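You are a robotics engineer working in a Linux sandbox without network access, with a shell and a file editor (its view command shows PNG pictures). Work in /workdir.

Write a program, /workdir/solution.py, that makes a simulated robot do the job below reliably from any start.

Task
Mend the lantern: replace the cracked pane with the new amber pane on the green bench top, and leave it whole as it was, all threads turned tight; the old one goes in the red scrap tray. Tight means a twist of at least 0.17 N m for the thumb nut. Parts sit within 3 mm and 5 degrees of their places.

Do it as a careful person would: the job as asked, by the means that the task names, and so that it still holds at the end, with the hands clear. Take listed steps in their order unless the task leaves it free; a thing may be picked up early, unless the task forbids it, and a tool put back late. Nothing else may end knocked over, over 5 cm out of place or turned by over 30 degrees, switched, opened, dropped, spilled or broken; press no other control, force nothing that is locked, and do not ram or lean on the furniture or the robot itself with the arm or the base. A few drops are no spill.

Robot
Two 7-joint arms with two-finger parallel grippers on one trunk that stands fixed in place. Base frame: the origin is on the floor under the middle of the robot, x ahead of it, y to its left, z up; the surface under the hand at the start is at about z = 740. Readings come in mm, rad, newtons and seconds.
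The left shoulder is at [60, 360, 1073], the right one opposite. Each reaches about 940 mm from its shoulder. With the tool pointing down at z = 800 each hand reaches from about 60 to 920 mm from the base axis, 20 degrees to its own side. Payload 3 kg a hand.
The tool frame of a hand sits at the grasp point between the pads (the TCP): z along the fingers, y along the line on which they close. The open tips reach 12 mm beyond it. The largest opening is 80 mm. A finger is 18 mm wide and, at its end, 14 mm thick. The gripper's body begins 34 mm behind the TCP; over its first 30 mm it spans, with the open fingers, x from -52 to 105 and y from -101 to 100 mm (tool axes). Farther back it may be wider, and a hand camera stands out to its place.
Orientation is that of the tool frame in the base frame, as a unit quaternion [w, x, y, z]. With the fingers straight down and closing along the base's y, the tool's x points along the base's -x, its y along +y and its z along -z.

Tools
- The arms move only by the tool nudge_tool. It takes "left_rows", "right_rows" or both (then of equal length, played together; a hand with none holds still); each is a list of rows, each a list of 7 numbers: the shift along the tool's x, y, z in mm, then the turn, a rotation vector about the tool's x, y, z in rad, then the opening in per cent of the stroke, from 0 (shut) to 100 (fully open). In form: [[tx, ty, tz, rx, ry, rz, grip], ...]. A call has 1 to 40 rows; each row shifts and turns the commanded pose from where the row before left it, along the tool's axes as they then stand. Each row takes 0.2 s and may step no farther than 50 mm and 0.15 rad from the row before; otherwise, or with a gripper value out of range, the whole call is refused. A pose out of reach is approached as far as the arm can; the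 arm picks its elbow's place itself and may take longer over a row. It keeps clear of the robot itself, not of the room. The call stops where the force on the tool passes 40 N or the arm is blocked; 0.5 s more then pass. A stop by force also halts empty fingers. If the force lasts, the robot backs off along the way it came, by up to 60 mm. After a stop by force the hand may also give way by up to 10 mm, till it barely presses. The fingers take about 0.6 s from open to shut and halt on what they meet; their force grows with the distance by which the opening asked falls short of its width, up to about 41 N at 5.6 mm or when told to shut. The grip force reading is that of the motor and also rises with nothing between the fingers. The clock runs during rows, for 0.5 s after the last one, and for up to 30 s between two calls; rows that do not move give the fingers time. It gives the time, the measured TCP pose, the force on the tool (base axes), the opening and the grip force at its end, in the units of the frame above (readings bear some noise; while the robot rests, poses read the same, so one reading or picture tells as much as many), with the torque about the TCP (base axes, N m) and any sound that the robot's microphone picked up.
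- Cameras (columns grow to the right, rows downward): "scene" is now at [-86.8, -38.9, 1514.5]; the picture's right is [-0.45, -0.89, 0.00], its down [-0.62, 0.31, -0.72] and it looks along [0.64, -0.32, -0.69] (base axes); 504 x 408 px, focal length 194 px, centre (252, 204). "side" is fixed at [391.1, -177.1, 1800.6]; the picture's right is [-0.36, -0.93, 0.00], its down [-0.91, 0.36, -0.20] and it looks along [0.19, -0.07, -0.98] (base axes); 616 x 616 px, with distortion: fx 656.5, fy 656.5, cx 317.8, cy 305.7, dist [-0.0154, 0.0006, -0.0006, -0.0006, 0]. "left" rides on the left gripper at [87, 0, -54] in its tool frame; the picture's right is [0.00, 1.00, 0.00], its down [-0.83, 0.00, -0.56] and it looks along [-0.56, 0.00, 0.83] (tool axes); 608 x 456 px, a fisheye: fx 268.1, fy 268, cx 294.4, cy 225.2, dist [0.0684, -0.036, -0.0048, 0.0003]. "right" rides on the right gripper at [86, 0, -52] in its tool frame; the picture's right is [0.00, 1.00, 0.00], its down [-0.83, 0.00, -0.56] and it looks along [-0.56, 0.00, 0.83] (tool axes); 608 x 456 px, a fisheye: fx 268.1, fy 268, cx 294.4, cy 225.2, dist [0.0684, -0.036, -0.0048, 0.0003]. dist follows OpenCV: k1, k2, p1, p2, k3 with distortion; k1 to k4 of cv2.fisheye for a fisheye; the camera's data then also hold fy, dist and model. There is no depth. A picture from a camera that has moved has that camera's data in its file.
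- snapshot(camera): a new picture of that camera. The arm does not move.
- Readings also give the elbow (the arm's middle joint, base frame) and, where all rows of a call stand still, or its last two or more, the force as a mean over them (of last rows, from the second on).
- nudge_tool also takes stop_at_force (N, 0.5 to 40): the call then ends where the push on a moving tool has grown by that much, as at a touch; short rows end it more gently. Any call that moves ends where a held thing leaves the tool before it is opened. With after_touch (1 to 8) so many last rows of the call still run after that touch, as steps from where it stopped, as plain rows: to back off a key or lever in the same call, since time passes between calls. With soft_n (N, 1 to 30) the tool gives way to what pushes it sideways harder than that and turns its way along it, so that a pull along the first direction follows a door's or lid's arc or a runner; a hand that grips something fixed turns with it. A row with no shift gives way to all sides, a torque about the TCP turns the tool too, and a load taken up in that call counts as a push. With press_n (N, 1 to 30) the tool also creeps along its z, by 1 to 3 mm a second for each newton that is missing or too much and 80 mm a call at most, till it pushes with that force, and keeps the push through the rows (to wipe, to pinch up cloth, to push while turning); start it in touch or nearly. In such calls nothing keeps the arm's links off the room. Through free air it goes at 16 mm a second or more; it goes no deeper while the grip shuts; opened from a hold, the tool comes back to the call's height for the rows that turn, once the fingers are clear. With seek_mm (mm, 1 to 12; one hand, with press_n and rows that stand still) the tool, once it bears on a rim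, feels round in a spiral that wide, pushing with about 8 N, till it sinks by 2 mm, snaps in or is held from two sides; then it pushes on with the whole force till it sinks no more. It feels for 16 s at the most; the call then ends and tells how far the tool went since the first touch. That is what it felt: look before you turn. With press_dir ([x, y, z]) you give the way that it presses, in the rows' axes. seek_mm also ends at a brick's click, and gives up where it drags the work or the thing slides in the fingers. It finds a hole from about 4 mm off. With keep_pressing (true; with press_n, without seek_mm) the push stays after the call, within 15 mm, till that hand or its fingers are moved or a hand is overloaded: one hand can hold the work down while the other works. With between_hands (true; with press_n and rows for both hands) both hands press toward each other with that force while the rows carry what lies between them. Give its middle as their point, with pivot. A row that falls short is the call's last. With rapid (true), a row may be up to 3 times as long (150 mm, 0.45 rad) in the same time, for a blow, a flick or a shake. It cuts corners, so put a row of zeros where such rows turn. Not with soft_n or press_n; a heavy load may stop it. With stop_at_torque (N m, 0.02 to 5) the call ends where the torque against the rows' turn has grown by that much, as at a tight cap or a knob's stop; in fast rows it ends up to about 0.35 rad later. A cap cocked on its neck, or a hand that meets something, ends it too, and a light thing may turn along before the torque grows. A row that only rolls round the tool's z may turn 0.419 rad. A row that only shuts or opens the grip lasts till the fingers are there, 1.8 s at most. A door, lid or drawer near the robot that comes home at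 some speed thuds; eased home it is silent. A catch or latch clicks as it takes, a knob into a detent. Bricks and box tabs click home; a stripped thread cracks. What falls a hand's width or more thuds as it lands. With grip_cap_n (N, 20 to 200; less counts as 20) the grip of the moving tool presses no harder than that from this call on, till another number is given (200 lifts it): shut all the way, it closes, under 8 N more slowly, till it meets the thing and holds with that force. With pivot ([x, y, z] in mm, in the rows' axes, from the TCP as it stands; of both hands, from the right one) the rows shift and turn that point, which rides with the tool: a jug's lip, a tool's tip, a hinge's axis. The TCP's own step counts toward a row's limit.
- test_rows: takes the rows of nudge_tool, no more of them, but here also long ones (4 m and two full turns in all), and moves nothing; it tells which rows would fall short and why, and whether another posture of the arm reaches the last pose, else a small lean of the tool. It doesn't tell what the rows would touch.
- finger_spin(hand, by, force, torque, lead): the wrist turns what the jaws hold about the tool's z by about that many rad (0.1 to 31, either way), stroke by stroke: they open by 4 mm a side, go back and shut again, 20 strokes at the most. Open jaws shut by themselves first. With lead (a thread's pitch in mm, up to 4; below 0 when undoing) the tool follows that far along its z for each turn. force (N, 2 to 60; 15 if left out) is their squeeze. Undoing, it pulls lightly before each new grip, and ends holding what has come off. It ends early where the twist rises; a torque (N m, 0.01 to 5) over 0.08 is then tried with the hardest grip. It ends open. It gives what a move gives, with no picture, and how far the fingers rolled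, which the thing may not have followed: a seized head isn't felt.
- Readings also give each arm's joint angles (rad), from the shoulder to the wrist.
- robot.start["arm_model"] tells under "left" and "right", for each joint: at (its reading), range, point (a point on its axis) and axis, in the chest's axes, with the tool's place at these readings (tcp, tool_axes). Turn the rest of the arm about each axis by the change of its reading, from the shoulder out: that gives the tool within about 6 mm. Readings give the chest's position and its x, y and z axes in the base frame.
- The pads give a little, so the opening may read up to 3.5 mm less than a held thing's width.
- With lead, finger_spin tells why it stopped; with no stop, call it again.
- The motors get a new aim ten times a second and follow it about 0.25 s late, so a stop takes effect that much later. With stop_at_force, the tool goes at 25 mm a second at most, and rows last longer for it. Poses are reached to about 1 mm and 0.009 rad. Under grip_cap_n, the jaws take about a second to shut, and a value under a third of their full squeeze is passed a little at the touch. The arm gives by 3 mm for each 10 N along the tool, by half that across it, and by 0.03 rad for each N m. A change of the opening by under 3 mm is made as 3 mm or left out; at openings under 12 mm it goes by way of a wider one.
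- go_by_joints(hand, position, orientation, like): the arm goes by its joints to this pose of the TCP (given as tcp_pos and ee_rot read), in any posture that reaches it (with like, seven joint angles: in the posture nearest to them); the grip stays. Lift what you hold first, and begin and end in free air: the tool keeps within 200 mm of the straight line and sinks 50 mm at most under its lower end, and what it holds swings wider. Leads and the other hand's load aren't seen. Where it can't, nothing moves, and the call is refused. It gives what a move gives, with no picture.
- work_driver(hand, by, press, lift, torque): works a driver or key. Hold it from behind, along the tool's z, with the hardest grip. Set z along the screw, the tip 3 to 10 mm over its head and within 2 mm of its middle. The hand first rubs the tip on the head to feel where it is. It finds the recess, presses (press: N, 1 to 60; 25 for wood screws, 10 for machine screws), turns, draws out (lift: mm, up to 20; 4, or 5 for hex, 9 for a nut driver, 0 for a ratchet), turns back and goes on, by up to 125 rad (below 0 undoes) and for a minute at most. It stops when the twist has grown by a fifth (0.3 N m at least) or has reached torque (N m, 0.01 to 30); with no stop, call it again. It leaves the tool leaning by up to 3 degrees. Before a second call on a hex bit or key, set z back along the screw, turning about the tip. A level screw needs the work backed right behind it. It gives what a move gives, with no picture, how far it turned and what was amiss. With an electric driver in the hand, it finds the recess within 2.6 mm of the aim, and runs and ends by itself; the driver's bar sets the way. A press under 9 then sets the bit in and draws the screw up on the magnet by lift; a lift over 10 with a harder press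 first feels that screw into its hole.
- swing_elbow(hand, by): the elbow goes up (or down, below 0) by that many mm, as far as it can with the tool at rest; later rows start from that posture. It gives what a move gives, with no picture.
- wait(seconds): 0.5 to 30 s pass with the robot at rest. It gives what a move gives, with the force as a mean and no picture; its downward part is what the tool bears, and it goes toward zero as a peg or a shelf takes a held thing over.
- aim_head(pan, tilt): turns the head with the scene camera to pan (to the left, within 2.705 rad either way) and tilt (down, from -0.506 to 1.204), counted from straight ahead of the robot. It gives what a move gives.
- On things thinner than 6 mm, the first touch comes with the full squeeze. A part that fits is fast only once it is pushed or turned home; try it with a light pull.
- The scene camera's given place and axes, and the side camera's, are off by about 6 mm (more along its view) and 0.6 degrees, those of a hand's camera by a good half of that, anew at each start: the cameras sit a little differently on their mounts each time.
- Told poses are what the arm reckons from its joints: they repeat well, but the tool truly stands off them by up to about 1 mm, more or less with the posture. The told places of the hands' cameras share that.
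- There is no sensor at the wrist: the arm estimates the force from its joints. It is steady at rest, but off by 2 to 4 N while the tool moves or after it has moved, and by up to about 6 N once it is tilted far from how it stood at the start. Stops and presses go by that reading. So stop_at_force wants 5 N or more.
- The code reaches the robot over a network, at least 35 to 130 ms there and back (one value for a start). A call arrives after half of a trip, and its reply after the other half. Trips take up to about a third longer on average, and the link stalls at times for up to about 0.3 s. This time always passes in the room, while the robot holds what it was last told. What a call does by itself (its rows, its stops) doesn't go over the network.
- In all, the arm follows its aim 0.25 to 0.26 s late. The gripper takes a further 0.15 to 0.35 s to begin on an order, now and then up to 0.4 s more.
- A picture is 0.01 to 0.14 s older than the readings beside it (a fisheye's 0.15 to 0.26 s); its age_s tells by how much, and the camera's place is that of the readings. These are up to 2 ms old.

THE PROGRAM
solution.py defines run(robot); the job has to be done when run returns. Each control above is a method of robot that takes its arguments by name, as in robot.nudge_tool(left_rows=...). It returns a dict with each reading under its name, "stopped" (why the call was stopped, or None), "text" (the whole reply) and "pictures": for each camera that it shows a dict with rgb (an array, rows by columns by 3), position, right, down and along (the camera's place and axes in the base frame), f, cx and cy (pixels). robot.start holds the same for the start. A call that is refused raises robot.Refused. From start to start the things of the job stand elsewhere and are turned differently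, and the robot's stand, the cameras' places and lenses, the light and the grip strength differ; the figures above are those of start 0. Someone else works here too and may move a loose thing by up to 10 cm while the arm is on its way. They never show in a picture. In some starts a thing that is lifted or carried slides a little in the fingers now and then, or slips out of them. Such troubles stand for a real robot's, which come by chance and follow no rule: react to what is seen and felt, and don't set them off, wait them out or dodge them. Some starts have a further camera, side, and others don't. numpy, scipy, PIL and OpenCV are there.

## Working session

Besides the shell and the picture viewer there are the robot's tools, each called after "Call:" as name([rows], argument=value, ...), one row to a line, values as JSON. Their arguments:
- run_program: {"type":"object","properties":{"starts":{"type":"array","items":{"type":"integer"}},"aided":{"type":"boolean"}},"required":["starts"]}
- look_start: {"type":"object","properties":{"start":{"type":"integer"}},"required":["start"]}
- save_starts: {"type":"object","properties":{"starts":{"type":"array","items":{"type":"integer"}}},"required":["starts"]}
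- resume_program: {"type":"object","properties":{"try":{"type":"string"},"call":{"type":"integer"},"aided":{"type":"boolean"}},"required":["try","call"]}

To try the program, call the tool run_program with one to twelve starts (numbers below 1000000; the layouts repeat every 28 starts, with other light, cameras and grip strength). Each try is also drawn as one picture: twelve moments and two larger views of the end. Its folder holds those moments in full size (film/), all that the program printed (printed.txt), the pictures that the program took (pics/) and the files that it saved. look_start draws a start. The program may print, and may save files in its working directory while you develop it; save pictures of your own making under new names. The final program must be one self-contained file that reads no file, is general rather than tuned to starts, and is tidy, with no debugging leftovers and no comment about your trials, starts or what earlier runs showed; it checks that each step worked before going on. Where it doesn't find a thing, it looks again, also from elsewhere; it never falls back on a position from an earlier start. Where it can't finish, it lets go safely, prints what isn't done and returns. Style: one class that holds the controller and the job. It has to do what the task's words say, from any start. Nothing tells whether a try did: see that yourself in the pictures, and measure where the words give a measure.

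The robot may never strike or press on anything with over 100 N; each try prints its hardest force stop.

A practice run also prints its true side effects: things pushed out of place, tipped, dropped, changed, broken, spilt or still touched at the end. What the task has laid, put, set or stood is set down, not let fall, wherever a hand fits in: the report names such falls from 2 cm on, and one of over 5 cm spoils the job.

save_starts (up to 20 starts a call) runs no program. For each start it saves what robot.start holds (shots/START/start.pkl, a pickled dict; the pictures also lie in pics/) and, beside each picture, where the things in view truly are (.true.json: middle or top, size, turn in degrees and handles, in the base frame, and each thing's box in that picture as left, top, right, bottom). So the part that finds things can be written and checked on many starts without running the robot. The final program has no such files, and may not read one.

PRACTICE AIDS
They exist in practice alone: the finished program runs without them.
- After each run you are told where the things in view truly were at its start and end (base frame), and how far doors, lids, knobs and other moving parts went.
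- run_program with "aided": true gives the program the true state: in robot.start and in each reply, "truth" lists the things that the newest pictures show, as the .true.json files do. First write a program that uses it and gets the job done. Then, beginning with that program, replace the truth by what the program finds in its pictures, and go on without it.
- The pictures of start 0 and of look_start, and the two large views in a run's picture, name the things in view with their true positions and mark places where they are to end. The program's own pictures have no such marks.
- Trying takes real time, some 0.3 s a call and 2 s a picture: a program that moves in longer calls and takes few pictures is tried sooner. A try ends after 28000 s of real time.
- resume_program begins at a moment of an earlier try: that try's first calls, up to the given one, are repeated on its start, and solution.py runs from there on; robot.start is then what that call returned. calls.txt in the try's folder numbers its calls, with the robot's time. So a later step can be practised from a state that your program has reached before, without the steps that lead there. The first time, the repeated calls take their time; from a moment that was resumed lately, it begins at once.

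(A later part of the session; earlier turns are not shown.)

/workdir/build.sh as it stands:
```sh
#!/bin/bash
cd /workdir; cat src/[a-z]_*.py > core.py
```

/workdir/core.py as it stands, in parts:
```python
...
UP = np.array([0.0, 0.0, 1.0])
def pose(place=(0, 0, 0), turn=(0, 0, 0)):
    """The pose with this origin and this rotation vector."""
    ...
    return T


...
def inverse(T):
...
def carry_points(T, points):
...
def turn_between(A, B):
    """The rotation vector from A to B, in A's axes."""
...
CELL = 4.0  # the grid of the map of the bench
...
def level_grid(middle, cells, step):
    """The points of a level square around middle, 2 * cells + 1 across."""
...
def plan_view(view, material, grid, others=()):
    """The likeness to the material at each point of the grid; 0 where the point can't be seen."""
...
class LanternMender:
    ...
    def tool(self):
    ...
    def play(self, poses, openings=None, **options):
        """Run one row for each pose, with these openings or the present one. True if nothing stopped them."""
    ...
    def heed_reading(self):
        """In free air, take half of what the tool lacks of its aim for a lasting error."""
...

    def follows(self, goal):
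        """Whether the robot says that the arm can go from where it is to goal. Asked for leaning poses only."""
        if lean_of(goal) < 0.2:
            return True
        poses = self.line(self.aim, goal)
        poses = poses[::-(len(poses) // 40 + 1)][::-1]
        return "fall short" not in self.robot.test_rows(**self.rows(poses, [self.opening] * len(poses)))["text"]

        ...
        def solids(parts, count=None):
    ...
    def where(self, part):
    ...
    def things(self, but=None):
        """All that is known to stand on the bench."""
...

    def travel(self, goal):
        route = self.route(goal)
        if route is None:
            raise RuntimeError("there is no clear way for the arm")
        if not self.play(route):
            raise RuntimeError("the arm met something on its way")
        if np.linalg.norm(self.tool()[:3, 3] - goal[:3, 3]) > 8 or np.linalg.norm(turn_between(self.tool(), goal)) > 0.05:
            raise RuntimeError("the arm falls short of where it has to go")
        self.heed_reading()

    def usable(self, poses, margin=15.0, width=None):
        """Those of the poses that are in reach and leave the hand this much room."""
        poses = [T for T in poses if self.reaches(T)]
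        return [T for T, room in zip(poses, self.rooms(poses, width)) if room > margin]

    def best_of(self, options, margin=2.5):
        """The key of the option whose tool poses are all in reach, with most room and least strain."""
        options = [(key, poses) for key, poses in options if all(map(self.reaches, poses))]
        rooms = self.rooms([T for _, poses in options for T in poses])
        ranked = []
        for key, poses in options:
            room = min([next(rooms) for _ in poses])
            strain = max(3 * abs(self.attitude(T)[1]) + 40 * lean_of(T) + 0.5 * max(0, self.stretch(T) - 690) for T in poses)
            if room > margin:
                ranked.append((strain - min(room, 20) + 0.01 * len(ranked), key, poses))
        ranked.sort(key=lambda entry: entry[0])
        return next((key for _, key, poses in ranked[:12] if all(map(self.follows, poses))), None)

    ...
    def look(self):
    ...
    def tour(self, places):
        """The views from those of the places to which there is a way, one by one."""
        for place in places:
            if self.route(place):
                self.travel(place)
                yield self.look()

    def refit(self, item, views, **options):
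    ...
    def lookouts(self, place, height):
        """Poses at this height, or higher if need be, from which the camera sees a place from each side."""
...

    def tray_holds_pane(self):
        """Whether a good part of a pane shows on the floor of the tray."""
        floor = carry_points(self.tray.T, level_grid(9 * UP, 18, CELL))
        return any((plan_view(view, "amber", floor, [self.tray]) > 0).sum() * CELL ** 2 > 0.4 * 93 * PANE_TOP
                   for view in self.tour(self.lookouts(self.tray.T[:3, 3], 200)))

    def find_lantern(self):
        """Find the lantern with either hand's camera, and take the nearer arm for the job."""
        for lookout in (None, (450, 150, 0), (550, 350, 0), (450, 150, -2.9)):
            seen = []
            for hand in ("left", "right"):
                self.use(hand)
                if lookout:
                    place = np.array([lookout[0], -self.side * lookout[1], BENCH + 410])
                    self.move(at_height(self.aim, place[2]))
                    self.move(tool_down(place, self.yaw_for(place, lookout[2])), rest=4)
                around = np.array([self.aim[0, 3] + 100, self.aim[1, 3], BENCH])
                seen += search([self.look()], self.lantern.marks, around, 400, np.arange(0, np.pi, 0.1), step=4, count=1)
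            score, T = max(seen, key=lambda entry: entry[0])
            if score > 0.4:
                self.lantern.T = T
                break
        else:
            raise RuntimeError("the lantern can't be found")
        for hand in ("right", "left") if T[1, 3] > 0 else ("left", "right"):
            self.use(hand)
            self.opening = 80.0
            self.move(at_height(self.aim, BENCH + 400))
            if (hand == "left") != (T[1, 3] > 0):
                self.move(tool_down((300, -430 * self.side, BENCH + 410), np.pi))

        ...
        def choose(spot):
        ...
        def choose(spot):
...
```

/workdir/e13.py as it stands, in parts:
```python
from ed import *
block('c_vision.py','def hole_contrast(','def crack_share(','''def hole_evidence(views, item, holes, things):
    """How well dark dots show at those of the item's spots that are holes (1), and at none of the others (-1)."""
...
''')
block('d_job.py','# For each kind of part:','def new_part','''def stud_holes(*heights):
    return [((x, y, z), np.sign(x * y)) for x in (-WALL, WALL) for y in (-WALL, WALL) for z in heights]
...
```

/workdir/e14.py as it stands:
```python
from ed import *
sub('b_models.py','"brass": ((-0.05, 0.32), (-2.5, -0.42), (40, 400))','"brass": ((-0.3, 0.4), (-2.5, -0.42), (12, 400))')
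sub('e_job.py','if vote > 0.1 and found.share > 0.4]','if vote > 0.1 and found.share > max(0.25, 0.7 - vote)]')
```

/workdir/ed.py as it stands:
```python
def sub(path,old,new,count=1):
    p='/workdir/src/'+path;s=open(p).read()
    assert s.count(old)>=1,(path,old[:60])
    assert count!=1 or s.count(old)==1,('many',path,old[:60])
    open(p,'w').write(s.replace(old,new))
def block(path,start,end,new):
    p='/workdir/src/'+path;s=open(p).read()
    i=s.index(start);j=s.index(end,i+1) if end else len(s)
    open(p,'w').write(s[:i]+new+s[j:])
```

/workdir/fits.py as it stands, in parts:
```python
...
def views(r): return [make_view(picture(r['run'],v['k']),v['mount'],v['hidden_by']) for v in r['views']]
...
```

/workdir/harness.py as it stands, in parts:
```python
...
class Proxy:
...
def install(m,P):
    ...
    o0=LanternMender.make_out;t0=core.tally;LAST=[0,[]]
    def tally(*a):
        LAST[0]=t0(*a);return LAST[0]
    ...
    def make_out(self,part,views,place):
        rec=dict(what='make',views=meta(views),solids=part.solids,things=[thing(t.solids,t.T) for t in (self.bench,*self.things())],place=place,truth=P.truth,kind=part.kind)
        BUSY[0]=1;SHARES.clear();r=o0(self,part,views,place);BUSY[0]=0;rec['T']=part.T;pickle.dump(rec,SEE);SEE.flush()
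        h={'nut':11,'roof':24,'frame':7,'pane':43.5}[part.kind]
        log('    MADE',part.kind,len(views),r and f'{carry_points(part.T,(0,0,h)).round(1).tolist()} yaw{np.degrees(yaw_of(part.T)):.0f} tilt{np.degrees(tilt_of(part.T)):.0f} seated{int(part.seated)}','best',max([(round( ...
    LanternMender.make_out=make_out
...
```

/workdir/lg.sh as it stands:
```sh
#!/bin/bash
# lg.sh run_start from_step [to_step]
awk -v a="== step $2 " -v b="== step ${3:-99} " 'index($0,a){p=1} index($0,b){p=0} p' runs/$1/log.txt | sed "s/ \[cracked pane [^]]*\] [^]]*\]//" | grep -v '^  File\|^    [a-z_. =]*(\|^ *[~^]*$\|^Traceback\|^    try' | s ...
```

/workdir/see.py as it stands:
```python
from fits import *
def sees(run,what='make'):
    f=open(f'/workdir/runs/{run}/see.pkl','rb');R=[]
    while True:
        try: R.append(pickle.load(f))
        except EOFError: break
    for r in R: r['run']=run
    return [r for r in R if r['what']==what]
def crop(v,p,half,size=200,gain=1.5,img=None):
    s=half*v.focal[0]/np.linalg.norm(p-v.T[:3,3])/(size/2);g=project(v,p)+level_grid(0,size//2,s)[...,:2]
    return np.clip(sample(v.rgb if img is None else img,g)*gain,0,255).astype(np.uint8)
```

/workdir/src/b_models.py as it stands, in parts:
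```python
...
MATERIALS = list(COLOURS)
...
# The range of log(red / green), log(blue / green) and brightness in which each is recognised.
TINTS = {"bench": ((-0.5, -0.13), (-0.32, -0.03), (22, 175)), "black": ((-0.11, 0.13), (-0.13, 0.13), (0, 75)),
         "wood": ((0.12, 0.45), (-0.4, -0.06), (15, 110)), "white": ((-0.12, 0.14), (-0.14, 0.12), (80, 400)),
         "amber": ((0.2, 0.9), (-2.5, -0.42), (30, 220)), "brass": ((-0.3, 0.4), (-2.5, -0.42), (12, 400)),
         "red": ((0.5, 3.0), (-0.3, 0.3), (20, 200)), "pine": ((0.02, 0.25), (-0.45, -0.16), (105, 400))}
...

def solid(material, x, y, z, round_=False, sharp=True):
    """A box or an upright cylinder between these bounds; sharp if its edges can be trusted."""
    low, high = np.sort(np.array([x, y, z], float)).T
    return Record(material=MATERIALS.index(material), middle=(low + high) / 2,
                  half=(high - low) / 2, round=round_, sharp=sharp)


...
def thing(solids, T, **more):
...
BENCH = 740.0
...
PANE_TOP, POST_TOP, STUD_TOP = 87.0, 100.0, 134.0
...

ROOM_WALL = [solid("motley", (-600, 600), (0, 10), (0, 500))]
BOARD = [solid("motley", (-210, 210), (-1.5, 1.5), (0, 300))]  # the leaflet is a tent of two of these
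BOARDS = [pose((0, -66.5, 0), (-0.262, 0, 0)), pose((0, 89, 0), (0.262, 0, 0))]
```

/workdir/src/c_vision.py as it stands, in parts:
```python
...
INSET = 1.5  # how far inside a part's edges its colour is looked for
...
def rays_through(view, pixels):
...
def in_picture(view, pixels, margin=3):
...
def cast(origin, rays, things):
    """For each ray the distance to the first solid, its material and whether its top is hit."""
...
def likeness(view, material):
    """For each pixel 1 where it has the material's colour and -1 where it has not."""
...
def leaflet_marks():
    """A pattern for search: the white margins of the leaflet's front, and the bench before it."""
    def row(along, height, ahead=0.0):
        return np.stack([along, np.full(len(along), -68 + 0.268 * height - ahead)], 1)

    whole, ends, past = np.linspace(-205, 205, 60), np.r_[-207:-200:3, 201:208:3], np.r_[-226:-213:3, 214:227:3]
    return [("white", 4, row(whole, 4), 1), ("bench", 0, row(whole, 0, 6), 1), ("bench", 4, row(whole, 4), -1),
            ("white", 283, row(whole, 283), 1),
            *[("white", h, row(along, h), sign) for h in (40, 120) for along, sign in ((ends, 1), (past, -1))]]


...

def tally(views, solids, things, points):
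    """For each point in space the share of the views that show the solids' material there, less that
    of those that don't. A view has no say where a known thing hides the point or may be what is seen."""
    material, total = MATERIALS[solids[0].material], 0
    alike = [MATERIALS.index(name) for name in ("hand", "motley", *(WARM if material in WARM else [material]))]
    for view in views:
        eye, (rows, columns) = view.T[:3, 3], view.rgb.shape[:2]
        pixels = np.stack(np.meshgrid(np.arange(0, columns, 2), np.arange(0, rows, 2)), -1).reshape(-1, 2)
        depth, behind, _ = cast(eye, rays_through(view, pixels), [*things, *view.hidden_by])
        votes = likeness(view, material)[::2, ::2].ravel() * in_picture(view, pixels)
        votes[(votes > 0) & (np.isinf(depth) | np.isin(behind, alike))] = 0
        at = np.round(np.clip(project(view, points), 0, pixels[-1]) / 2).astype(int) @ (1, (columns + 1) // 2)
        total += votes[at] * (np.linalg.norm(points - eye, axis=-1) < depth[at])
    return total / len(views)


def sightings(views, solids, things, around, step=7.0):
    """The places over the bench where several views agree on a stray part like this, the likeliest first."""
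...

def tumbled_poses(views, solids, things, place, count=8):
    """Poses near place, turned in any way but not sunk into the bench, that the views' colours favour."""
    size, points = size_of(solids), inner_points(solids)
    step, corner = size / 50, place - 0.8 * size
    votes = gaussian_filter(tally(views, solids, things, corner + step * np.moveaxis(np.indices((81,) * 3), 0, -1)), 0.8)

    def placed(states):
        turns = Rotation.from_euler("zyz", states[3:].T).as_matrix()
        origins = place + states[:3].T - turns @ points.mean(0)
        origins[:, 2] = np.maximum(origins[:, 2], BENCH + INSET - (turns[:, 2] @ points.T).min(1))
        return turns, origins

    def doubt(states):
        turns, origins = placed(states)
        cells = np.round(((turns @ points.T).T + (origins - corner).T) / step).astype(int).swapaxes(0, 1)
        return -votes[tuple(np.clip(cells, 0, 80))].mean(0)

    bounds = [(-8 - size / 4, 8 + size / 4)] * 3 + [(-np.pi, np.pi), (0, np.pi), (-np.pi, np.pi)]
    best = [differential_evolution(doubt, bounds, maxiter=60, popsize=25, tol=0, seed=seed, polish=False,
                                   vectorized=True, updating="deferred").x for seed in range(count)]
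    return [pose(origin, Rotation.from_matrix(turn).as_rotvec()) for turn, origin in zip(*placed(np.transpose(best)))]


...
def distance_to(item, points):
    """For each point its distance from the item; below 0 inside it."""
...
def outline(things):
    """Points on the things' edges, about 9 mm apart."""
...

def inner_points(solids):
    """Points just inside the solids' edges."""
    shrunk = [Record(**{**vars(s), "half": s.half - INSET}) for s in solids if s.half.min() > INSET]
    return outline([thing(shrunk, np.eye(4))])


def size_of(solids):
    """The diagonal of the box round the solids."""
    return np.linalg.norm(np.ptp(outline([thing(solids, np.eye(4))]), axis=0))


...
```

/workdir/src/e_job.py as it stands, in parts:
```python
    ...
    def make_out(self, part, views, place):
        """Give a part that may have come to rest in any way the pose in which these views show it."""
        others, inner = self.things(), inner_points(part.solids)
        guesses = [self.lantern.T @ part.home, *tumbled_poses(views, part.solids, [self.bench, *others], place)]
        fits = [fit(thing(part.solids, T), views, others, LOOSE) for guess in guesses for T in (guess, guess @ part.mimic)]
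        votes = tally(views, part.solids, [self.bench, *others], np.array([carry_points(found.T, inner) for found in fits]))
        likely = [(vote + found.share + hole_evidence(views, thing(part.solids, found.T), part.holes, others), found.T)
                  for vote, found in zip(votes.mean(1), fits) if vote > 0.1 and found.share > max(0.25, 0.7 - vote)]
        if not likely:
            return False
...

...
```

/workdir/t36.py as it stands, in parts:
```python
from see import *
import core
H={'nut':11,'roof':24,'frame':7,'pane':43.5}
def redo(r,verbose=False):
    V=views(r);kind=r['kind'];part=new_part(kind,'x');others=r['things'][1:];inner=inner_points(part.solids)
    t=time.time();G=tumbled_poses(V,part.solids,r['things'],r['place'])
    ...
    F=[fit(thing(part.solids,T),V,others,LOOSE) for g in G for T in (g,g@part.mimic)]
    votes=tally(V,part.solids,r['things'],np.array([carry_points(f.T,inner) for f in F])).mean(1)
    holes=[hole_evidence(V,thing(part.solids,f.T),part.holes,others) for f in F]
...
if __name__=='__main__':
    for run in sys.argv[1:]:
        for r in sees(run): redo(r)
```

```bash
cd /workdir; cat > e15.py <<'E'
from ed import *
block('b_models.py','TINTS = {','\n\ndef solid(','''TINTS = {"bench": ((-0.5, -0.13), (-0.32, -0.03), (22, 175)), "black": ((-0.11, 0.09), (-0.13, 0.13), (0, 95)),
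         "wood": ((0.09, 0.45), (-0.42, 0.0), (12, 120)), "white": ((-0.14, 0.14), (-0.17, 0.12), (50, 400)),
         "amber": ((0.2, 0.9), (-2.5, -0.36), (22, 220)), "brass": ((-0.3, 0.4), (-2.5, -0.42), (12, 400)),
         "red": ((0.5, 3.0), (-0.3, 0.3), (20, 200)), "pine": ((0.02, 0.25), (-0.45, -0.16), (105, 400)),
         "paper": ((-0.12, 0.14), (-0.14, 0.12), (80, 400))}
''')
sub('c_vision.py','''    return [("white", 4, row(whole, 4), 1), ("bench", 0, row(whole, 0, 6), 1), ("bench", 4, row(whole, 4), -1),
            ("white", 283, row(whole, 283), 1),
            *[("white", h,''','''    return [("paper", 4, row(whole, 4), 1), ("bench", 0, row(whole, 0, 6), 1), ("bench", 4, row(whole, 4), -1),
            ("paper", 283, row(whole, 283), 1),
            *[("paper", h,''')
block('c_vision.py','def tally(','        at = np.round(np.clip(project','''def tally(views, solids, things, points):
    """For each point in space the mean vote of the views that see it: 1 if the solids' material shows
    there, -1 if what is known to lie behind it does, and 0 if it may be either or neither."""
    total = 0
    for view in views:
        eye, (rows, columns) = view.T[:3, 3], view.rgb.shape[:2]
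        pixels = np.stack(np.meshgrid(np.arange(0, columns, 2), np.arange(0, rows, 2)), -1).reshape(-1, 2)
        depth, behind, _ = cast(eye, rays_through(view, pixels), [*things, *view.hidden_by])
        looks = [likeness(view, name)[::2, ::2].ravel() if name in TINTS else 1 for name in MATERIALS]
        backdrop = np.where(np.isfinite(depth), np.choose(behind, looks), 1)
        votes = (looks[solids[0].material] - backdrop) / 2 * in_picture(view, pixels)
''')
block('c_vision.py','def tumbled_poses(','    bounds = [(-8','''def tumbled_poses(views, solids, things, place, count=8):
    """Poses near place, turned in any way but not sunk into the bench, that the views' votes favour."""
    size, (points, weights) = size_of(solids), probes(solids)
    step, corner, inner = size / 50, place - 0.8 * size, points[weights > 0]
    votes = gaussian_filter(tally(views, solids, things, corner + step * np.moveaxis(np.indices((81,) * 3), 0, -1)), 0.8)

    def placed(states):
        turns = Rotation.from_euler("zyz", states[3:].T).as_matrix()
        origins = place + states[:3].T - turns @ inner.mean(0)
        origins[:, 2] = np.maximum(origins[:, 2], BENCH + INSET - (turns[:, 2] @ inner.T).min(1))
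        return turns, origins

    def doubt(states):
        turns, origins = placed(states)
        cells = np.round(((turns @ points.T).T + (origins - corner).T) / step).astype(int).swapaxes(0, 1)
        return -weights @ votes[tuple(np.clip(cells, 0, 80))]

''')
block('c_vision.py','def inner_points(','def size_of(','''def probes(solids):
    """Points just inside the solids' edges, where their colour is due, and just outside, where it is not.
    Their weights add up to 1 and to -0.5."""
    item, groups = thing(solids, np.eye(4)), []
    for by in (-INSET, 2 + size_of(solids) / 40):
        points = outline([thing([Record(**{**vars(s), "half": s.half + by}) for s in solids], item.T)])
        groups.append(points[distance_to(item, points) / by > 0.9])
    inner, outer = groups
    return np.concatenate(groups), np.r_[np.full(len(inner), 1 / len(inner)), np.full(len(outer), -0.5 / len(outer))]


''')
sub('e_job.py','others, inner = self.things(), inner_points(part.solids)','others, (points, weights) = self.things(), probes(part.solids)')
sub('e_job.py','carry_points(found.T, inner) for found in fits]))','carry_points(found.T, points) for found in fits]))')
sub('e_job.py','zip(votes.mean(1), fits)','zip(votes @ weights, fits)')
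E
python e15.py; ./build.sh
sed -i 's/inner=inner_points(part.solids)/inner,w=probes(part.solids)/; s/for f in F\])).mean(1)/for f in F]))@w/' t36.py
sed -i 's/zip(LAST\[0\].mean(1),SHARES)/zip(LAST[0]@probes(part.solids)[1],SHARES)/' harness.py
sed -i 's/for r in sees(run): redo(r)/for r in sees(run)[:int(os.environ.get("N",99))]: redo(r)/; s/^import core/import core,os/; s/out\[:3\]/out[:2]/' t36.py
(N=4 python t36.py 047_start12 047_start29 047_start2 047_start28 046_start28 > my/o1.txt &  python t36.py 047_start32 047_start37 > my/o2.txt; wait); cat my/o1.txt my/o2.txt | cut -c5-
```

```text
start12 73 nut true tilt 0 | e0.8 t4 v0.90 s0.55 h0.29 | e1.1 t98 v0.97 s0.37 h-0.02 4s
start12 129 nut true tilt 0 | e1.7 t2 v0.94 s0.62 h0.28 | e1.2 t94 v0.99 s0.39 h0.13 4s
start12 167 roof true tilt 10 | e0.7 t10 v0.83 s0.85 h0.21 | e42.5 t170 v0.78 s0.85 h0.00 4s
start12 189 roof true tilt 10 | e0.6 t10 v0.84 s0.79 h0.18 | e0.6 t10 v0.84 s0.79 h-0.18 4s
start29 121 roof true tilt 10 | e0.3 t10 v0.89 s0.79 h0.30 | e42.3 t170 v0.89 s0.79 h0.00 4s
start29 143 roof true tilt 10 | e0.6 t10 v0.90 s0.81 h0.29 | e0.6 t10 v0.90 s0.81 h-0.29 6s
start29 165 roof true tilt 10 | e1.0 t10 v0.89 s0.81 h0.29 | e1.0 t10 v0.89 s0.81 h-0.29 5s
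start29 187 roof true tilt 10 | e0.9 t10 v0.88 s0.81 h0.29 | e0.9 t10 v0.88 s0.81 h-0.29 5s
start2 71 nut true tilt 85 | e1.5 t64 v0.51 s0.66 h0.00 | e12.0 t42 v0.64 s0.32 h0.00 3s
start28 119 nut true tilt 0 | e0.5 t2 v0.83 s0.57 h0.32 | e146.5 t1 v0.16 s0.76 h0.31 4s
start28 176 nut true tilt 90 | e3.4 t52 v0.89 s0.49 h0.31 | e1.5 t41 v0.85 s0.42 h0.20 4s
start28 208 nut true tilt 0 | e2.0 t92 v1.16 s0.54 h0.05 | e0.9 t89 v1.19 s0.50 h-0.05 4s
start28 248 frame true tilt 115 | e1.2 t65 v0.91 s0.68 h0.27 | e1.2 t65 v0.92 s0.68 h-0.27 7s
start28 118 nut true tilt 0 | e0.7 t3 v0.80 s0.56 h0.31 | e1.1 t91 v0.73 s0.39 h0.19 4s
start28 153 nut true tilt 142 | e2.4 t107 v0.94 s0.51 h0.23 | e1.1 t70 v1.08 s0.41 h0.16 5s
start28 229 roof true tilt 0 | e1.4 t0 v0.84 s0.84 h0.20 | e1.4 t0 v0.83 s0.83 h-0.20 5s
start28 253 frame true tilt 0 | e1.2 t0 v0.83 s0.72 h0.24 | e1.2 t0 v0.84 s0.72 h-0.23 7s
start32 73 nut true tilt 0 | e1.3 t97 v1.19 s0.54 h0.11 | e1.4 t85 v1.18 s0.49 h0.04 4s
start32 131 roof true tilt 0 | e0.6 t0 v0.91 s0.76 h0.30 | e42.6 t180 v0.94 s0.76 h0.00 5s
start32 168 frame true tilt 0 | e0.8 t0 v0.85 s0.79 h0.25 | e0.8 t0 v0.86 s0.79 h-0.25 6s
start32 293 nut true tilt 0 | e296.2 t52 v0.18 s0.19 h0.31 | e296.0 t61 v0.14 s0.15 h0.33 3s
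start32 301 nut true tilt 0 | e300.8 t63 v0.16 s0.19 h0.32 | e298.3 t53 v0.22 s0.20 h0.25 3s
start32 309 nut true tilt 0 | e216.1 t173 v-0.05 s0.72 h0.00 | e291.5 t77 v-0.03 s0.13 h0.31 4s
start32 323 nut true tilt 0 | e217.0 t174 v-0.01 s0.67 h0.00 | e294.3 t79 v0.05 s0.18 h0.31 4s
start32 331 nut true tilt 0 | e296.6 t55 v0.10 s0.29 h0.31 | e301.4 t48 v0.17 s0.20 h0.31 4s
start32 339 nut true tilt 0 | e211.1 t18 v-0.03 s0.14 h0.34 | e219.3 t167 v-0.06 s0.42 h-0.34 4s
start32 353 nut true tilt 0 | e1.6 t89 v1.19 s0.53 h0.26 | e1.3 t80 v1.16 s0.50 h0.14 4s
start32 473 nut true tilt 0 | e251.9 t76 v0.12 s0.14 h0.32 | e252.9 t67 v0.07 s0.14 h0.30 4s
start32 481 nut true tilt 0 | e0.6 t3 v0.96 s0.73 h0.26 | e0.8 t95 v1.01 s0.44 h0.15 4s
start37 107 nut true tilt 0 | e1.1 t95 v1.21 s0.55 h0.04 | e1.3 t93 v1.21 s0.47 h-0.07 4s
start37 132 roof true tilt 0 | e1.1 t0 v0.71 s0.89 h0.20 | e1.1 t0 v0.71 s0.90 h-0.20 5s
start37 156 frame true tilt 90 | e0.7 t90 v0.79 s0.83 h0.25 | e0.7 t90 v0.82 s0.83 h-0.25 6s
start37 188 frame true tilt 0 | e0.6 t0 v0.88 s0.73 h0.40 | e0.6 t0 v0.87 s0.73 h-0.40 7s
start37 204 frame true tilt 0 | e0.7 t0 v0.89 s0.72 h0.38 | e0.7 t0 v0.89 s0.71 h-0.38 7s
start37 220 frame true tilt 0 | e0.5 t0 v0.90 s0.80 h0.40 | e0.5 t0 v0.90 s0.80 h-0.40 6s
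```

```bash
cd /workdir; cat > e16.py <<'E'
from ed import *
sub('c_vision.py','''def tumbled_poses(views, solids, things, place, count=8):
    """Poses near place, turned in any way but not sunk into the bench, that the views' votes favour."""''','''def tumbled_poses(views, solids, things, place):
    """For each range of tilt the pose near place, not sunk into the bench, that the views' votes favour."""''')
block('c_vision.py','    bounds = [(-8','    return [pose(origin','''    shifts, around = [(-8 - size / 4, 8 + size / 4)] * 3, (-np.pi, np.pi)
    best = [differential_evolution(doubt, [*shifts, around, (tilt - 0.2, tilt + 0.2), around], maxiter=50, popsize=25,
                                   tol=0, seed=0, polish=False, vectorized=True, updating="deferred").x
            for tilt in np.linspace(0, np.pi, 9)]
''')
E
python e16.py; ./build.sh
sed -i 's/    for run in sys.argv\[1:\]:/    for run in sys.argv[1:]:\n      if os.environ.get("K"):\n        for r in sees(run):\n            if r["kind"]==os.environ["K"] and min([np.linalg.norm(t["centre"]-r["place"]) for t in r["truth"] if r["kind"] in t["name"] and "centre" in t] or [999])<80: redo(r)\n      else:/' t36.py
export K=nut; (python t36.py 047_start12 047_start2 047_start28 > my/o1.txt &  python t36.py 047_start32 047_start37  046_start28> my/o2.txt; wait); cat my/o1.txt my/o2.txt | cut -c5-
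cat > t40.py <<'E'
from see import *
for run in sys.argv[1:]:
  for r in sees(run,'sight'):
    kind={1:'roof',2:'frame',4:'pane',5:'nut'}[r['solids'][0].material]
    S=sightings(views(r),r['solids'],r['things'],r['around'])
    print(run[4:],r['views'][-1]['n'],kind,len(r['views']),np.round(r['around'][:2]),np.round(S).astype(int).tolist(),'true',[np.array(t['centre']).astype(int).tolist() for t in r['truth'] if kind in t['name'] and 'centre' in t])
E
python t40.py 047_start32 047_start37 047_start2
```

```text
start12 73 nut true tilt 0 | e0.8 t4 v0.91 s0.55 h0.29 | e0.8 t22 v0.86 s0.48 h0.28 5s
start12 129 nut true tilt 0 | e1.8 t2 v0.96 s0.63 h0.27 | e2.0 t32 v0.93 s0.49 h0.15 4s
start2 71 nut true tilt 85 | e3.2 t85 v0.37 s0.96 h0.31 | e1.1 t55 v0.47 s0.63 h0.05 3s
start28 119 nut true tilt 0 | e0.3 t2 v0.83 s0.57 h0.32 | e0.8 t19 v0.69 s0.46 h0.32 5s
start28 176 nut true tilt 90 | e1.6 t91 v0.98 s0.65 h0.30 | e3.4 t55 v0.94 s0.37 h0.24 4s
start28 208 nut true tilt 0 | e1.0 t1 v1.15 s0.88 h0.28 | e1.1 t11 v1.11 s0.76 h0.28 4s
start32 73 nut true tilt 0 | e0.9 t1 v1.15 s0.89 h0.26 | e0.7 t18 v1.12 s0.71 h0.25 4s
start32 353 nut true tilt 0 | e1.1 t1 v1.14 s0.86 h0.33 | e0.9 t18 v1.12 s0.68 h0.30 4s
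start32 481 nut true tilt 0 | e0.6 t3 v0.98 s0.74 h0.26 | e1.8 t118 v0.98 s0.46 h0.33 4s
start37 107 nut true tilt 0 | e0.9 t1 v1.13 s0.87 h0.29 | e0.4 t17 v1.11 s0.71 h0.29 4s
start28 118 nut true tilt 0 | e0.8 t3 v0.83 s0.57 h0.31 | e1.4 t94 v0.74 s0.40 h0.15 5s
start28 153 nut true tilt 142 | e1.3 t140 v0.94 s0.53 h0.44 | e2.3 t103 v0.95 s0.52 h0.24 4s
start28 442 nut true tilt 180 | e1.5 t178 v1.11 s0.74 h0.57 | e1.3 t150 v1.08 s0.45 h0.18 4s
start32 65 nut 4 [461. 226.] [[461, 226, 757], [461, 226, 799]] true [[586, 367, 871], [462, 226, 751]]
start32 123 roof 4 [580. 310.] [[615, 303, 855]] true [[614, 299, 878]]
start32 160 frame 4 [614. 299.] [[614, 292, 848], [824, 117, 771], [593, 439, 743]] true [[614, 299, 847]]
start32 285 nut 4 [539. 425.] [[504, 467, 757], [707, 54, 757], [742, 75, 764]] true [[506, 465, 751], [462, 226, 751]]
start32 315 nut 3 [789. 425.] [[719, 103, 792], [719, 68, 764], [719, 131, 827]] true [[506, 465, 751], [462, 226, 751]]
start32 345 nut 3 [539. 675.] [[504, 472, 757], [497, 479, 799], [560, 381, 855]] true [[506, 465, 751], [462, 226, 751]]
start32 465 nut 4 [641. 230.] [[746, 41, 764], [718, 69, 778], [641, 230, 883]] true [[586, 367, 871], [643, 231, 877]]
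start37 99 nut 4 [485.  55.] [[492, 55, 757], [632, 90, 813], [492, 55, 799]] true [[490, 54, 751], [517, -9, 751]]
start37 124 roof 4 [534. 167.] [[534, 167, 778]] true [[534, 168, 764]]
start37 148 frame 4 [546. 145.] [[581, 131, 834], [700, 5, 778]] true [[574, 121, 810]]
start37 180 frame 4 [390. 264.] [[383, 264, 764], [663, 47, 820]] true [[390, 264, 747]]
start37 196 frame 4 [640. 264.] [[395, 264, 764], [668, 33, 806]] true [[390, 264, 747]]
start37 212 frame 4 [390. 514.] [[383, 283, 764]] true [[390, 264, 747]]
start2 65 nut 4 [ 585. -301.] [[641, -294, 750], [627, -525, 778], [620, -301, 785]] true [[447, -180, 871], [641, -295, 752]]
```

```bash
cd /workdir; tail -8 runs/047_start37/log.txt | cut -c1-330; W=170 ./lg.sh 047_start37 4 | awk '/FORCED/{p=1} p' | grep -v "test_rows\|snap" | sed -n '12,34p' | cut -c1-150
```

```text
  #220 snap
    MADE frame 4 False best (0.87, 0.07) TRUE [([390.0, 264.0, 747.0], -30.0, 0)]
  #221 [563] 28  p[136.6, 284.6, 1159.8] F[0.1, 0.6, 0.7] Mz0.0 w41.7 q7 -1.213
EXC RuntimeError('the arm falls short of where it has to go') take_off set_right park find tour travel
 > give_up
  #222 [565] 2 {'stop_at_force': 10} p[138.6, 282.9, 1189.4] F[-0.4, 1.4, -0.9] Mz0.01 w41.7 q7 -1.499
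  #223 [568] 11  p[370.3, 298.3, 1108.1] F[-1.1, 1.0, 1.0] Mz-0.1 w79.6 q7 -0.812
== end call 223 t 568 real 808 cpu 57
  #149 [376] 25  p[552.8, 156.2, 1004.2] F[2.0, -0.2, 0.9] Mz-0.02 w42.4 q7 -0.005
  #151 [380] 15  p[565.3, 119.7, 1004.4] F[0.0, 1.2, 0.5] Mz0.02 w42.4 q7 1.433
  #153 [387] 27  p[590.0, 172.9, 1003.9] F[-0.8, 0.0, 1.1] Mz0.09 w42.4 q7 -1.569
  #155 [390] 15  p[609.5, 139.7, 1004.7] F[-0.6, 1.8, 1.3] Mz-0.02 w42.4 q7 -2.911
    MADE frame 4 [574.1, 121.1, 809.3] -40 tilt90 seated0 best (1.04, 0.21) TRUE [([574.0, 121.0, 810.0], -32.0, 90)]
== step 4 take off the frame call 156 t 390 real 633 cpu 36
 > set_right the frame
 > take the frame
    awkward tip0.80 lean0.77 cam-0.70 G[20. 52. 13.] stretch379 cpu0.1
  #159 [404] 34  p[556.1, 179.5, 853.7] F[-0.3, 1.0, -0.2] Mz-0.19 w42.4 q7 -1.653
  #160 [405] 2  p[562.2, 177.6, 848.0] F[-1.3, 0.9, 1.2] Mz-0.12 w42.4 q7 -1.646
  #161 [407] 6 SF p[580.3, 173.7, 829.6] F[-1.5, 2.2, 2.1] Mz-0.29 w42.4 q7 -1.627
  #162 [409] 1  p[580.4, 173.3, 829.8] F[-1.7, 1.9, 2.0] Mz-0.2 w23.7 q7 -1.627
 > lift
  #163 [410] 5  p[580.4, 173.8, 865.3] F[-0.7, 0.9, -1.2] Mz-0.19 w23.7 q7 -1.616
 > park
  #166 [417] 26  p[433.0, 299.1, 782.3] F[0.2, -0.1, -0.4] Mz0.27 w23.7 q7 -0.71
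 > check_hold 
    fit frame 1v share 0.79 n200 (390.3,264.0,770.4 -29.7 tilt0.4) moved[0.49 0.07 0.98] err[0.27 0.04 0.36] 0.3
    fit frame 1v share 0.79 n201 (390.4,264.0,770.6 -29.8 tilt0.5) moved[0.57 0.07 1.18] err[0.33 0.02 0.57] 0.2
    fit frame 1v share 0.80 n202 (390.4,264.0,770.5 -29.8 tilt0.5) moved[0.56 0.07 5.13] err[0.32 0.03 0.51] 0.2
    fit frame 1v share 0.79 n201 (390.4,264.0,770.4 -29.8 tilt0.4) moved[0.54 0.07 9.05] err[0.31 0.02 0.44] 0.2
    fit frame 1v share 0.26 n69 (389.9,265.7,755.2 -30.9 tilt2.6) moved[ 0.05  1.79 -2.22] err[ -0.16   1.4  -14.84] -0.9
```

```bash
cd /workdir; cat > e17.py <<'E'
from ed import *
block('d_job.py','    def travel(','    def usable(','''    def follow(self, route):
        """Run along the route. True if the tool got to its end."""
        if not self.play(route):
            raise RuntimeError("the arm met something on its way")
        lack = inverse(self.tool()) @ route[-1]
        if np.linalg.norm(lack[:3, 3]) > 8 or np.linalg.norm(turn_between(self.tool(), route[-1])) > 0.05:
            self.aim = self.tool()
            return False
        self.heed_reading()
        return True

    def travel(self, goal):
        route = self.route(goal)
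        if route is None or not self.follow(route):
            raise RuntimeError("the arm can't get to where it has to go")

''')
sub('d_job.py','def follows(self, goal)','def can_follow(self, goal)')
sub('e_job.py','self.follows','self.can_follow')
sub('e_job.py','''        for place in places:
            if self.route(place):
                self.travel(place)
                yield self.look()
''','''        for route in filter(None, map(self.route, places)):
            self.follow(route)
            yield self.look()
''')
block('e_job.py','    def tray_holds_pane(','    def find_lantern(','''    def tray_holds_pane(self):
        """Whether a good part of a pane shows on the floor of the tray."""
        floor = carry_points(self.tray.T, level_grid(9 * UP, 18, CELL))
        if any((plan_view(view, "amber", floor, [self.tray]) > 0).sum() * CELL ** 2 > 0.4 * 93 * PANE_TOP
               for view in self.tour(self.lookouts(self.tray.T[:3, 3], 200))):
            self.fixtures.append(thing(SCRAP, self.tray.T))
            return True
        return False

''')
sub('b_models.py','\nROOM_WALL =','''SCRAP = [solid("amber", (-81, 81), (-71, 71), (4, 9))]  # where the old pane may lie in the tray

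ROOM_WALL =''')
E
grep -n "def travel\|def usable" src/*; python e17.py; ./build.sh; grep -n -B3 "^SCRAP" core.py | cut -c1-60; python -c "import core"
```

```text
src/d_job.py:264:    def travel(self, goal):
src/d_job.py:274:    def usable(self, poses, margin=15.0, width=None):
172-NUT = [rod("brass", 12.2, (8, 19)), rod("brass", 8, (0, 
173-RACK = [solid("pine", (-61.5, 61.5), (-21.5, 21.5), (-8,
174-TRAY = ring("red", (85, 75), (81, 71), (0, 25)) + [solid
175:SCRAP = [solid("amber", (-81, 81), (-71, 71), (4, 9))]  
```

Call:
run_program(starts=[29,37,2,12,3,4,7,10], aided=true)

```text
start 29: the program ran to its end; ended at 1056 s after 511 calls; force stops 0; side effects: none; picture: runs/048_start29/film.png
truly, at the start (base frame, mm): white lantern middle [561.0, -233.0, 807.0], turned -142.0 degrees; amber pane middle [520.0, -265.0, 795.0], turned -52.0 degrees; amber pane middle [620.0, -555.0, 791.0], turned -90.0 degrees; lantern frame middle [561.0, -233.0, 847.0], turned -142.0 degrees; lantern roof middle [561.0, -233.0, 878.0], turned -142.0 degrees; thumb nut middle [569.0, -160.0, 871.0], turned -142.0 degrees; thumb nut middle [552.0, -306.0, 871.0], turned -142.0 degrees; cracked pane middle [528.0, -192.0, 795.0], turned -142.0 degrees; red scrap tray top [480.0, -570.0, 744.0], turned -90.0 degrees; red scrap tray middle [480.0, -570.0, 752.0], turned -90.0 degrees; leaflet middle [772.0, -77.0, 885.0], turned -89.0 degrees
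truly, at the end (base frame, mm): white lantern middle [564.0, -234.0, 807.0], turned -141.0 degrees; amber pane middle [523.0, -266.0, 795.0], turned -51.0 degrees; amber pane middle [531.0, -194.0, 795.0], turned 38.0 degrees; lantern frame middle [564.0, -235.0, 847.0], turned 39.0 degrees; lantern roof middle [564.0, -235.0, 878.0], turned -142.0 degrees; thumb nut middle [572.0, -161.0, 871.0], turned -95.0 degrees; thumb nut middle [556.0, -307.0, 871.0], turned -88.0 degrees; cracked pane middle [481.0, -568.0, 746.0], turned 165.0 degrees; red scrap tray top [480.0, -570.0, 744.0], turned -90.0 degrees
The lantern is mended.

start 37: the program ran to its end; ended at 885 s after 360 calls; force stops 0; side effects: none; picture: runs/048_start37/film.png
truly, at the start (base frame, mm): white lantern middle [669.0, 48.0, 807.0], turned -33.0 degrees; amber pane middle [626.0, 76.0, 795.0], turned 57.0 degrees; amber pane middle [866.0, -60.0, 791.0], turned -45.0 degrees; lantern frame middle [669.0, 48.0, 847.0], turned -33.0 degrees; lantern roof middle [669.0, 48.0, 878.0], turned -33.0 degrees; thumb nut middle [597.0, 33.0, 871.0], turned -33.0 degrees; thumb nut middle [741.0, 63.0, 871.0], turned -33.0 degrees; cracked pane middle [641.0, 4.0, 795.0], turned -33.0 degrees; red scrap tray top [778.0, -170.0, 744.0], turned -45.0 degrees; leaflet middle [670.0, 388.0, 885.0], turned -48.0 degrees; red scrap tray middle [778.0, -170.0, 752.0], turned -45.0 degrees
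truly, at the end (base frame, mm): white lantern middle [669.0, 49.0, 807.0], turned -32.0 degrees; amber pane middle [697.0, 93.0, 795.0], turned -32.0 degrees; amber pane middle [625.0, 77.0, 795.0], turned 58.0 degrees; amber pane middle [713.0, 21.0, 795.0], turned 58.0 degrees; amber pane middle [641.0, 6.0, 795.0], turned 148.0 degrees; lantern frame middle [423.0, 240.0, 750.0], turned 159.0 degrees; lantern roof middle [534.0, 167.0, 764.0], turned -30.0 degrees; thumb nut middle [481.0, 56.0, 751.0], turned 109.0 degrees; thumb nut middle [517.0, -9.0, 751.0], turned 133.0 degrees; cracked pane middle [775.0, -167.0, 746.0], turned -120.0 degrees; red scrap tray top [778.0, -170.0, 744.0], turned -45.0 degrees; leaflet middle [670.0, 388.0, 885.0], turned -48.0 degrees
Stopped: the frame can't be grasped. Not done: put on the frame, put on the roof, screw on the first nut, screw on the second nut, draw back.

start 2: the program ran to its end; ended at 199 s after 73 calls; force stops 0; side effects: none; picture: runs/048_start2/film.png
truly, at the start (base frame, mm): white lantern middle [512.0, -215.0, 807.0], turned -75.0 degrees; amber pane middle [562.0, -202.0, 795.0], turned -75.0 degrees; amber pane middle [498.0, -165.0, 795.0], turned 15.0 degrees; amber pane middle [525.0, -266.0, 795.0], turned 15.0 degrees; amber pane middle [620.0, -555.0, 791.0], turned -90.0 degrees; lantern frame middle [512.0, -215.0, 847.0], turned -75.0 degrees; lantern roof middle [512.0, -215.0, 878.0], turned -75.0 degrees; thumb nut middle [448.0, -178.0, 871.0], turned -75.0 degrees; thumb nut middle [575.0, -252.0, 871.0], turned -75.0 degrees; cracked pane middle [461.0, -229.0, 795.0], turned -75.0 degrees; red scrap tray top [477.0, -440.0, 744.0], turned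 138.0 degrees; red scrap tray middle [477.0, -440.0, 752.0], turned 138.0 degrees; leaflet middle [712.0, -220.0, 885.0], turned -85.0 degrees
truly, at the end (base frame, mm): white lantern middle [510.0, -217.0, 807.0], turned -73.0 degrees; amber pane middle [560.0, -202.0, 795.0], turned -73.0 degrees; amber pane middle [495.0, -167.0, 795.0], turned 17.0 degrees; amber pane middle [620.0, -555.0, 791.0], turned -90.0 degrees; lantern frame middle [510.0, -217.0, 847.0], turned -73.0 degrees; lantern roof middle [510.0, -217.0, 878.0], turned -73.0 degrees; thumb nut middle [445.0, -182.0, 871.0], turned -73.0 degrees; thumb nut middle [638.0, -302.0, 752.0], turned 91.0 degrees; cracked pane middle [460.0, -232.0, 795.0], turned -73.0 degrees; red scrap tray top [477.0, -440.0, 744.0], turned 138.0 degrees; red scrap tray middle [477.0, -440.0, 752.0], turned 138.0 degrees
Stopped: a thumb nut lies where the fingers can't get round it. Not done: take off the first nut, take off the second nut, take off the roof, take off the frame, put the cracked pane in the tray, put in the new pane, put on the frame, put on the roof, screw on the first nut, screw on the second nut, draw back.

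start 12: the program ran to its end; ended at 1071 s after 549 calls; force stops 0; side effects: none; picture: runs/048_start12/film.png
truly, at the start (base frame, mm): white lantern middle [594.0, 235.0, 807.0], turned -45.0 degrees; amber pane middle [557.0, 272.0, 795.0], turned 45.0 degrees; amber pane middle [866.0, 81.0, 791.0], turned -45.0 degrees; lantern frame middle [594.0, 235.0, 847.0], turned -45.0 degrees; lantern roof middle [594.0, 235.0, 878.0], turned -45.0 degrees; thumb nut middle [520.0, 235.0, 871.0], turned -45.0 degrees; thumb nut middle [667.0, 235.0, 871.0], turned -45.0 degrees; cracked pane middle [557.0, 198.0, 795.0], turned -45.0 degrees; red scrap tray top [733.0, 30.0, 744.0], turned -41.0 degrees; leaflet middle [679.0, 485.0, 885.0], turned -59.0 degrees; red scrap tray middle [733.0, 30.0, 752.0], turned -41.0 degrees
truly, at the end (base frame, mm): white lantern middle [595.0, 237.0, 807.0], turned -46.0 degrees; amber pane middle [559.0, 274.0, 795.0], turned 44.0 degrees; amber pane middle [631.0, 199.0, 795.0], turned 44.0 degrees; amber pane middle [557.0, 200.0, 795.0], turned -46.0 degrees; lantern frame middle [594.0, 236.0, 847.0], turned -46.0 degrees; lantern roof middle [594.0, 237.0, 878.0], turned -46.0 degrees; thumb nut middle [521.0, 238.0, 871.0], turned 130.0 degrees; thumb nut middle [668.0, 235.0, 871.0], turned -129.0 degrees; cracked pane middle [730.0, 31.0, 746.0], turned -56.0 degrees; red scrap tray top [733.0, 30.0, 744.0], turned -41.0 degrees; leaflet middle [679.0, 485.0, 885.0], turned -59.0 degrees
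The lantern is mended.

start 3: the program ran to its end; ended at 562 s after 199 calls; force stops 0; side effects: ln nut1 on the floor; picture: runs/048_start3/film.png
truly, at the start (base frame, mm): white lantern middle [443.0, -189.0, 807.0], turned -93.0 degrees; amber pane middle [446.0, -137.0, 795.0], turned -3.0 degrees; amber pane middle [441.0, -241.0, 795.0], turned -3.0 degrees; amber pane middle [520.0, -605.0, 791.0], turned -90.0 degrees; lantern frame middle [443.0, -189.0, 847.0], turned -93.0 degrees; lantern roof middle [443.0, -189.0, 878.0], turned -93.0 degrees; thumb nut middle [394.0, -135.0, 871.0], turned -93.0 degrees; thumb nut middle [493.0, -244.0, 871.0], turned -93.0 degrees; cracked pane middle [391.0, -187.0, 795.0], turned -93.0 degrees; red scrap tray top [502.0, -452.0, 744.0], turned 9.0 degrees; red scrap tray middle [502.0, -452.0, 752.0], turned 9.0 degrees; leaflet middle [696.0, -161.0, 885.0], turned -93.0 degrees; light switch rocker middle [785.0, 150.0, 1193.0], turned to 7.0 degrees (shut -7.0, open 7.0)
truly, at the end (base frame, mm): white lantern middle [442.0, -188.0, 807.0], turned -92.0 degrees; amber pane middle [443.0, -136.0, 795.0], turned -2.0 degrees; amber pane middle [440.0, -240.0, 795.0], turned -2.0 degrees; amber pane middle [520.0, -605.0, 791.0], turned -90.0 degrees; lantern frame middle [442.0, -188.0, 847.0], turned -92.0 degrees; lantern roof middle [442.0, -188.0, 878.0], turned -92.0 degrees; thumb nut middle [554.0, -399.0, 11.0], turned 169.0 degrees; thumb nut middle [435.0, -324.0, 751.0], turned 45.0 degrees; cracked pane middle [390.0, -186.0, 795.0], turned -92.0 degrees; red scrap tray top [502.0, -452.0, 744.0], turned 9.0 degrees; red scrap tray middle [502.0, -452.0, 752.0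], turned 9.0 degrees
truly, parts that move: light switch rocker turns from -7 (shut) to 7 (open) degrees: 7 at the start, 7 to 7 on the way, 7 at the end
Stopped: a thumb nut lies where the fingers can't get round it. Not done: take off the second nut, take off the roof, take off the frame, put the cracked pane in the tray, put in the new pane, put on the frame, put on the roof, screw on the first nut, screw on the second nut, draw back.

start 4: the program ran to its end; ended at 1302 s after 621 calls; force stops 0; side effects: none; picture: runs/048_start4/film.png
truly, at the start (base frame, mm): white lantern middle [613.0, 298.0, 807.0], turned -113.0 degrees; amber pane middle [661.0, 278.0, 795.0], turned -113.0 degrees; amber pane middle [593.0, 250.0, 795.0], turned -23.0 degrees; amber pane middle [866.0, 81.0, 791.0], turned -45.0 degrees; lantern frame middle [613.0, 298.0, 847.0], turned -113.0 degrees; lantern roof middle [613.0, 298.0, 878.0], turned -113.0 degrees; thumb nut middle [585.0, 366.0, 871.0], turned -113.0 degrees; thumb nut middle [641.0, 230.0, 871.0], turned -113.0 degrees; cracked pane middle [565.0, 318.0, 795.0], turned -113.0 degrees; red scrap tray top [742.0, 50.0, 744.0], turned -133.0 degrees
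truly, at the end (base frame, mm): white lantern middle [612.0, 298.0, 807.0], turned -112.0 degrees; amber pane middle [660.0, 279.0, 795.0], turned -112.0 degrees; amber pane middle [592.0, 250.0, 795.0], turned -22.0 degrees; amber pane middle [564.0, 318.0, 795.0], turned -112.0 degrees; lantern frame middle [612.0, 299.0, 847.0], turned -112.0 degrees; lantern roof middle [611.0, 298.0, 878.0], turned -112.0 degrees; thumb nut middle [583.0, 366.0, 871.0], turned -29.0 degrees; thumb nut middle [506.0, 336.0, 752.0], turned -95.0 degrees; cracked pane middle [741.0, 48.0, 746.0], turned -28.0 degrees; red scrap tray top [742.0, 50.0, 744.0], turned -133.0 degrees
truly, parts that move: light switch rocker turns from -7 (shut) to 7 (open) degrees: 7 at the start, 7 to 7 on the way, 7 at the end
Stopped: a thumb nut can't be stood up. Not done: screw on the second nut, draw back.

start 7: the program ran to its end; ended at 324 s after 120 calls; force stops 2, the hardest at 49 N; side effects: ln nut2 on the floor; ln roof is still touched; ln nut1 is still touched; picture: runs/048_start7/film.png
truly, at the start (base frame, mm): white lantern middle [422.0, -163.0, 807.0], turned -131.0 degrees; amber pane middle [461.0, -197.0, 795.0], turned -131.0 degrees; amber pane middle [456.0, -124.0, 795.0], turned -41.0 degrees; amber pane middle [387.0, -202.0, 795.0], turned -41.0 degrees; amber pane middle [520.0, -505.0, 791.0], turned -90.0 degrees; lantern frame middle [422.0, -163.0, 847.0], turned -131.0 degrees; lantern roof middle [422.0, -163.0, 878.0], turned -131.0 degrees; thumb nut middle [417.0, -89.0, 871.0], turned -131.0 degrees; thumb nut middle [426.0, -236.0, 871.0], turned -131.0 degrees; cracked pane middle [382.0, -129.0, 795.0], turned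 -131.0 degrees; red scrap tray top [392.0, -396.0, 744.0], turned 174.0 degrees; leaflet middle [686.0, -42.0, 885.0], turned -93.0 degrees; red scrap tray middle [392.0, -396.0, 752.0], turned 174.0 degrees
truly, at the end (base frame, mm): white lantern middle [277.0, -118.0, 807.0], turned 168.0 degrees; amber pane middle [328.0, -129.0, 796.0], turned -102.0 degrees; amber pane middle [520.0, -505.0, 791.0], turned -90.0 degrees; lantern frame middle [277.0, -118.0, 847.0], turned 168.0 degrees; lantern roof middle [277.0, -118.0, 878.0], turned 168.0 degrees; thumb nut middle [338.0, -78.0, 871.0], turned 139.0 degrees; thumb nut middle [-221.0, -1345.0, 11.0], turned -22.0 degrees; cracked pane middle [288.0, -67.0, 796.0], turned 168.0 degrees; red scrap tray top [392.0, -396.0, 744.0], turned 174.0 degrees; leaflet middle [686.0, -42.0, 885.0], turned -93.0 degrees; red scrap tray middle [392.0, -396.0, 752.0], turned 174.0 degrees
Stopped: the arm met something on its way. Not done: take off the first nut, take off the second nut, take off the roof, take off the frame, put the cracked pane in the tray, put in the new pane, put on the frame, put on the roof, screw on the first nut, screw on the second nut, draw back.
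The arm stays where it is: the arm met something on its way.

start 10: the program ran to its end; ended at 1160 s after 583 calls; force stops 0; side effects: none; picture: runs/048_start10/film.png
truly, at the start (base frame, mm): white lantern middle [616.0, 270.0, 807.0], turned -9.0 degrees; amber pane middle [565.0, 278.0, 795.0], turned 81.0 degrees; amber pane middle [866.0, 11.0, 791.0], turned -45.0 degrees; lantern frame middle [616.0, 270.0, 847.0], turned -9.0 degrees; lantern roof middle [616.0, 270.0, 878.0], turned -9.0 degrees; thumb nut middle [556.0, 227.0, 871.0], turned -9.0 degrees; thumb nut middle [676.0, 313.0, 871.0], turned -9.0 degrees; cracked pane middle [608.0, 219.0, 795.0], turned -9.0 degrees; red scrap tray top [772.0, -61.0, 744.0], turned 120.0 degrees; leaflet middle [700.0, 452.0, 885.0], turned -44.0 degrees
truly, at the end (base frame, mm): white lantern middle [611.0, 278.0, 807.0], turned -16.0 degrees; amber pane middle [561.0, 292.0, 795.0], turned 74.0 degrees; amber pane middle [596.0, 228.0, 795.0], turned -16.0 degrees; lantern frame middle [611.0, 279.0, 847.0], turned -16.0 degrees; lantern roof middle [611.0, 279.0, 878.0], turned -16.0 degrees; thumb nut middle [547.0, 243.0, 871.0], turned 116.0 degrees; thumb nut middle [676.0, 314.0, 871.0], turned 136.0 degrees; cracked pane middle [765.0, -65.0, 746.0], turned -60.0 degrees; red scrap tray top [767.0, -63.0, 744.0], turned 120.0 degrees; light switch rocker middle [520.0, 732.0, 1193.0], turned to 7.0 degrees (shut -7.0, open 7.0)
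truly, parts that move: light switch rocker turns from -7 (shut) to 7 (open) degrees: 7 at the start, 7 to 7 on the way, 7 at the end
The lantern is mended.
```

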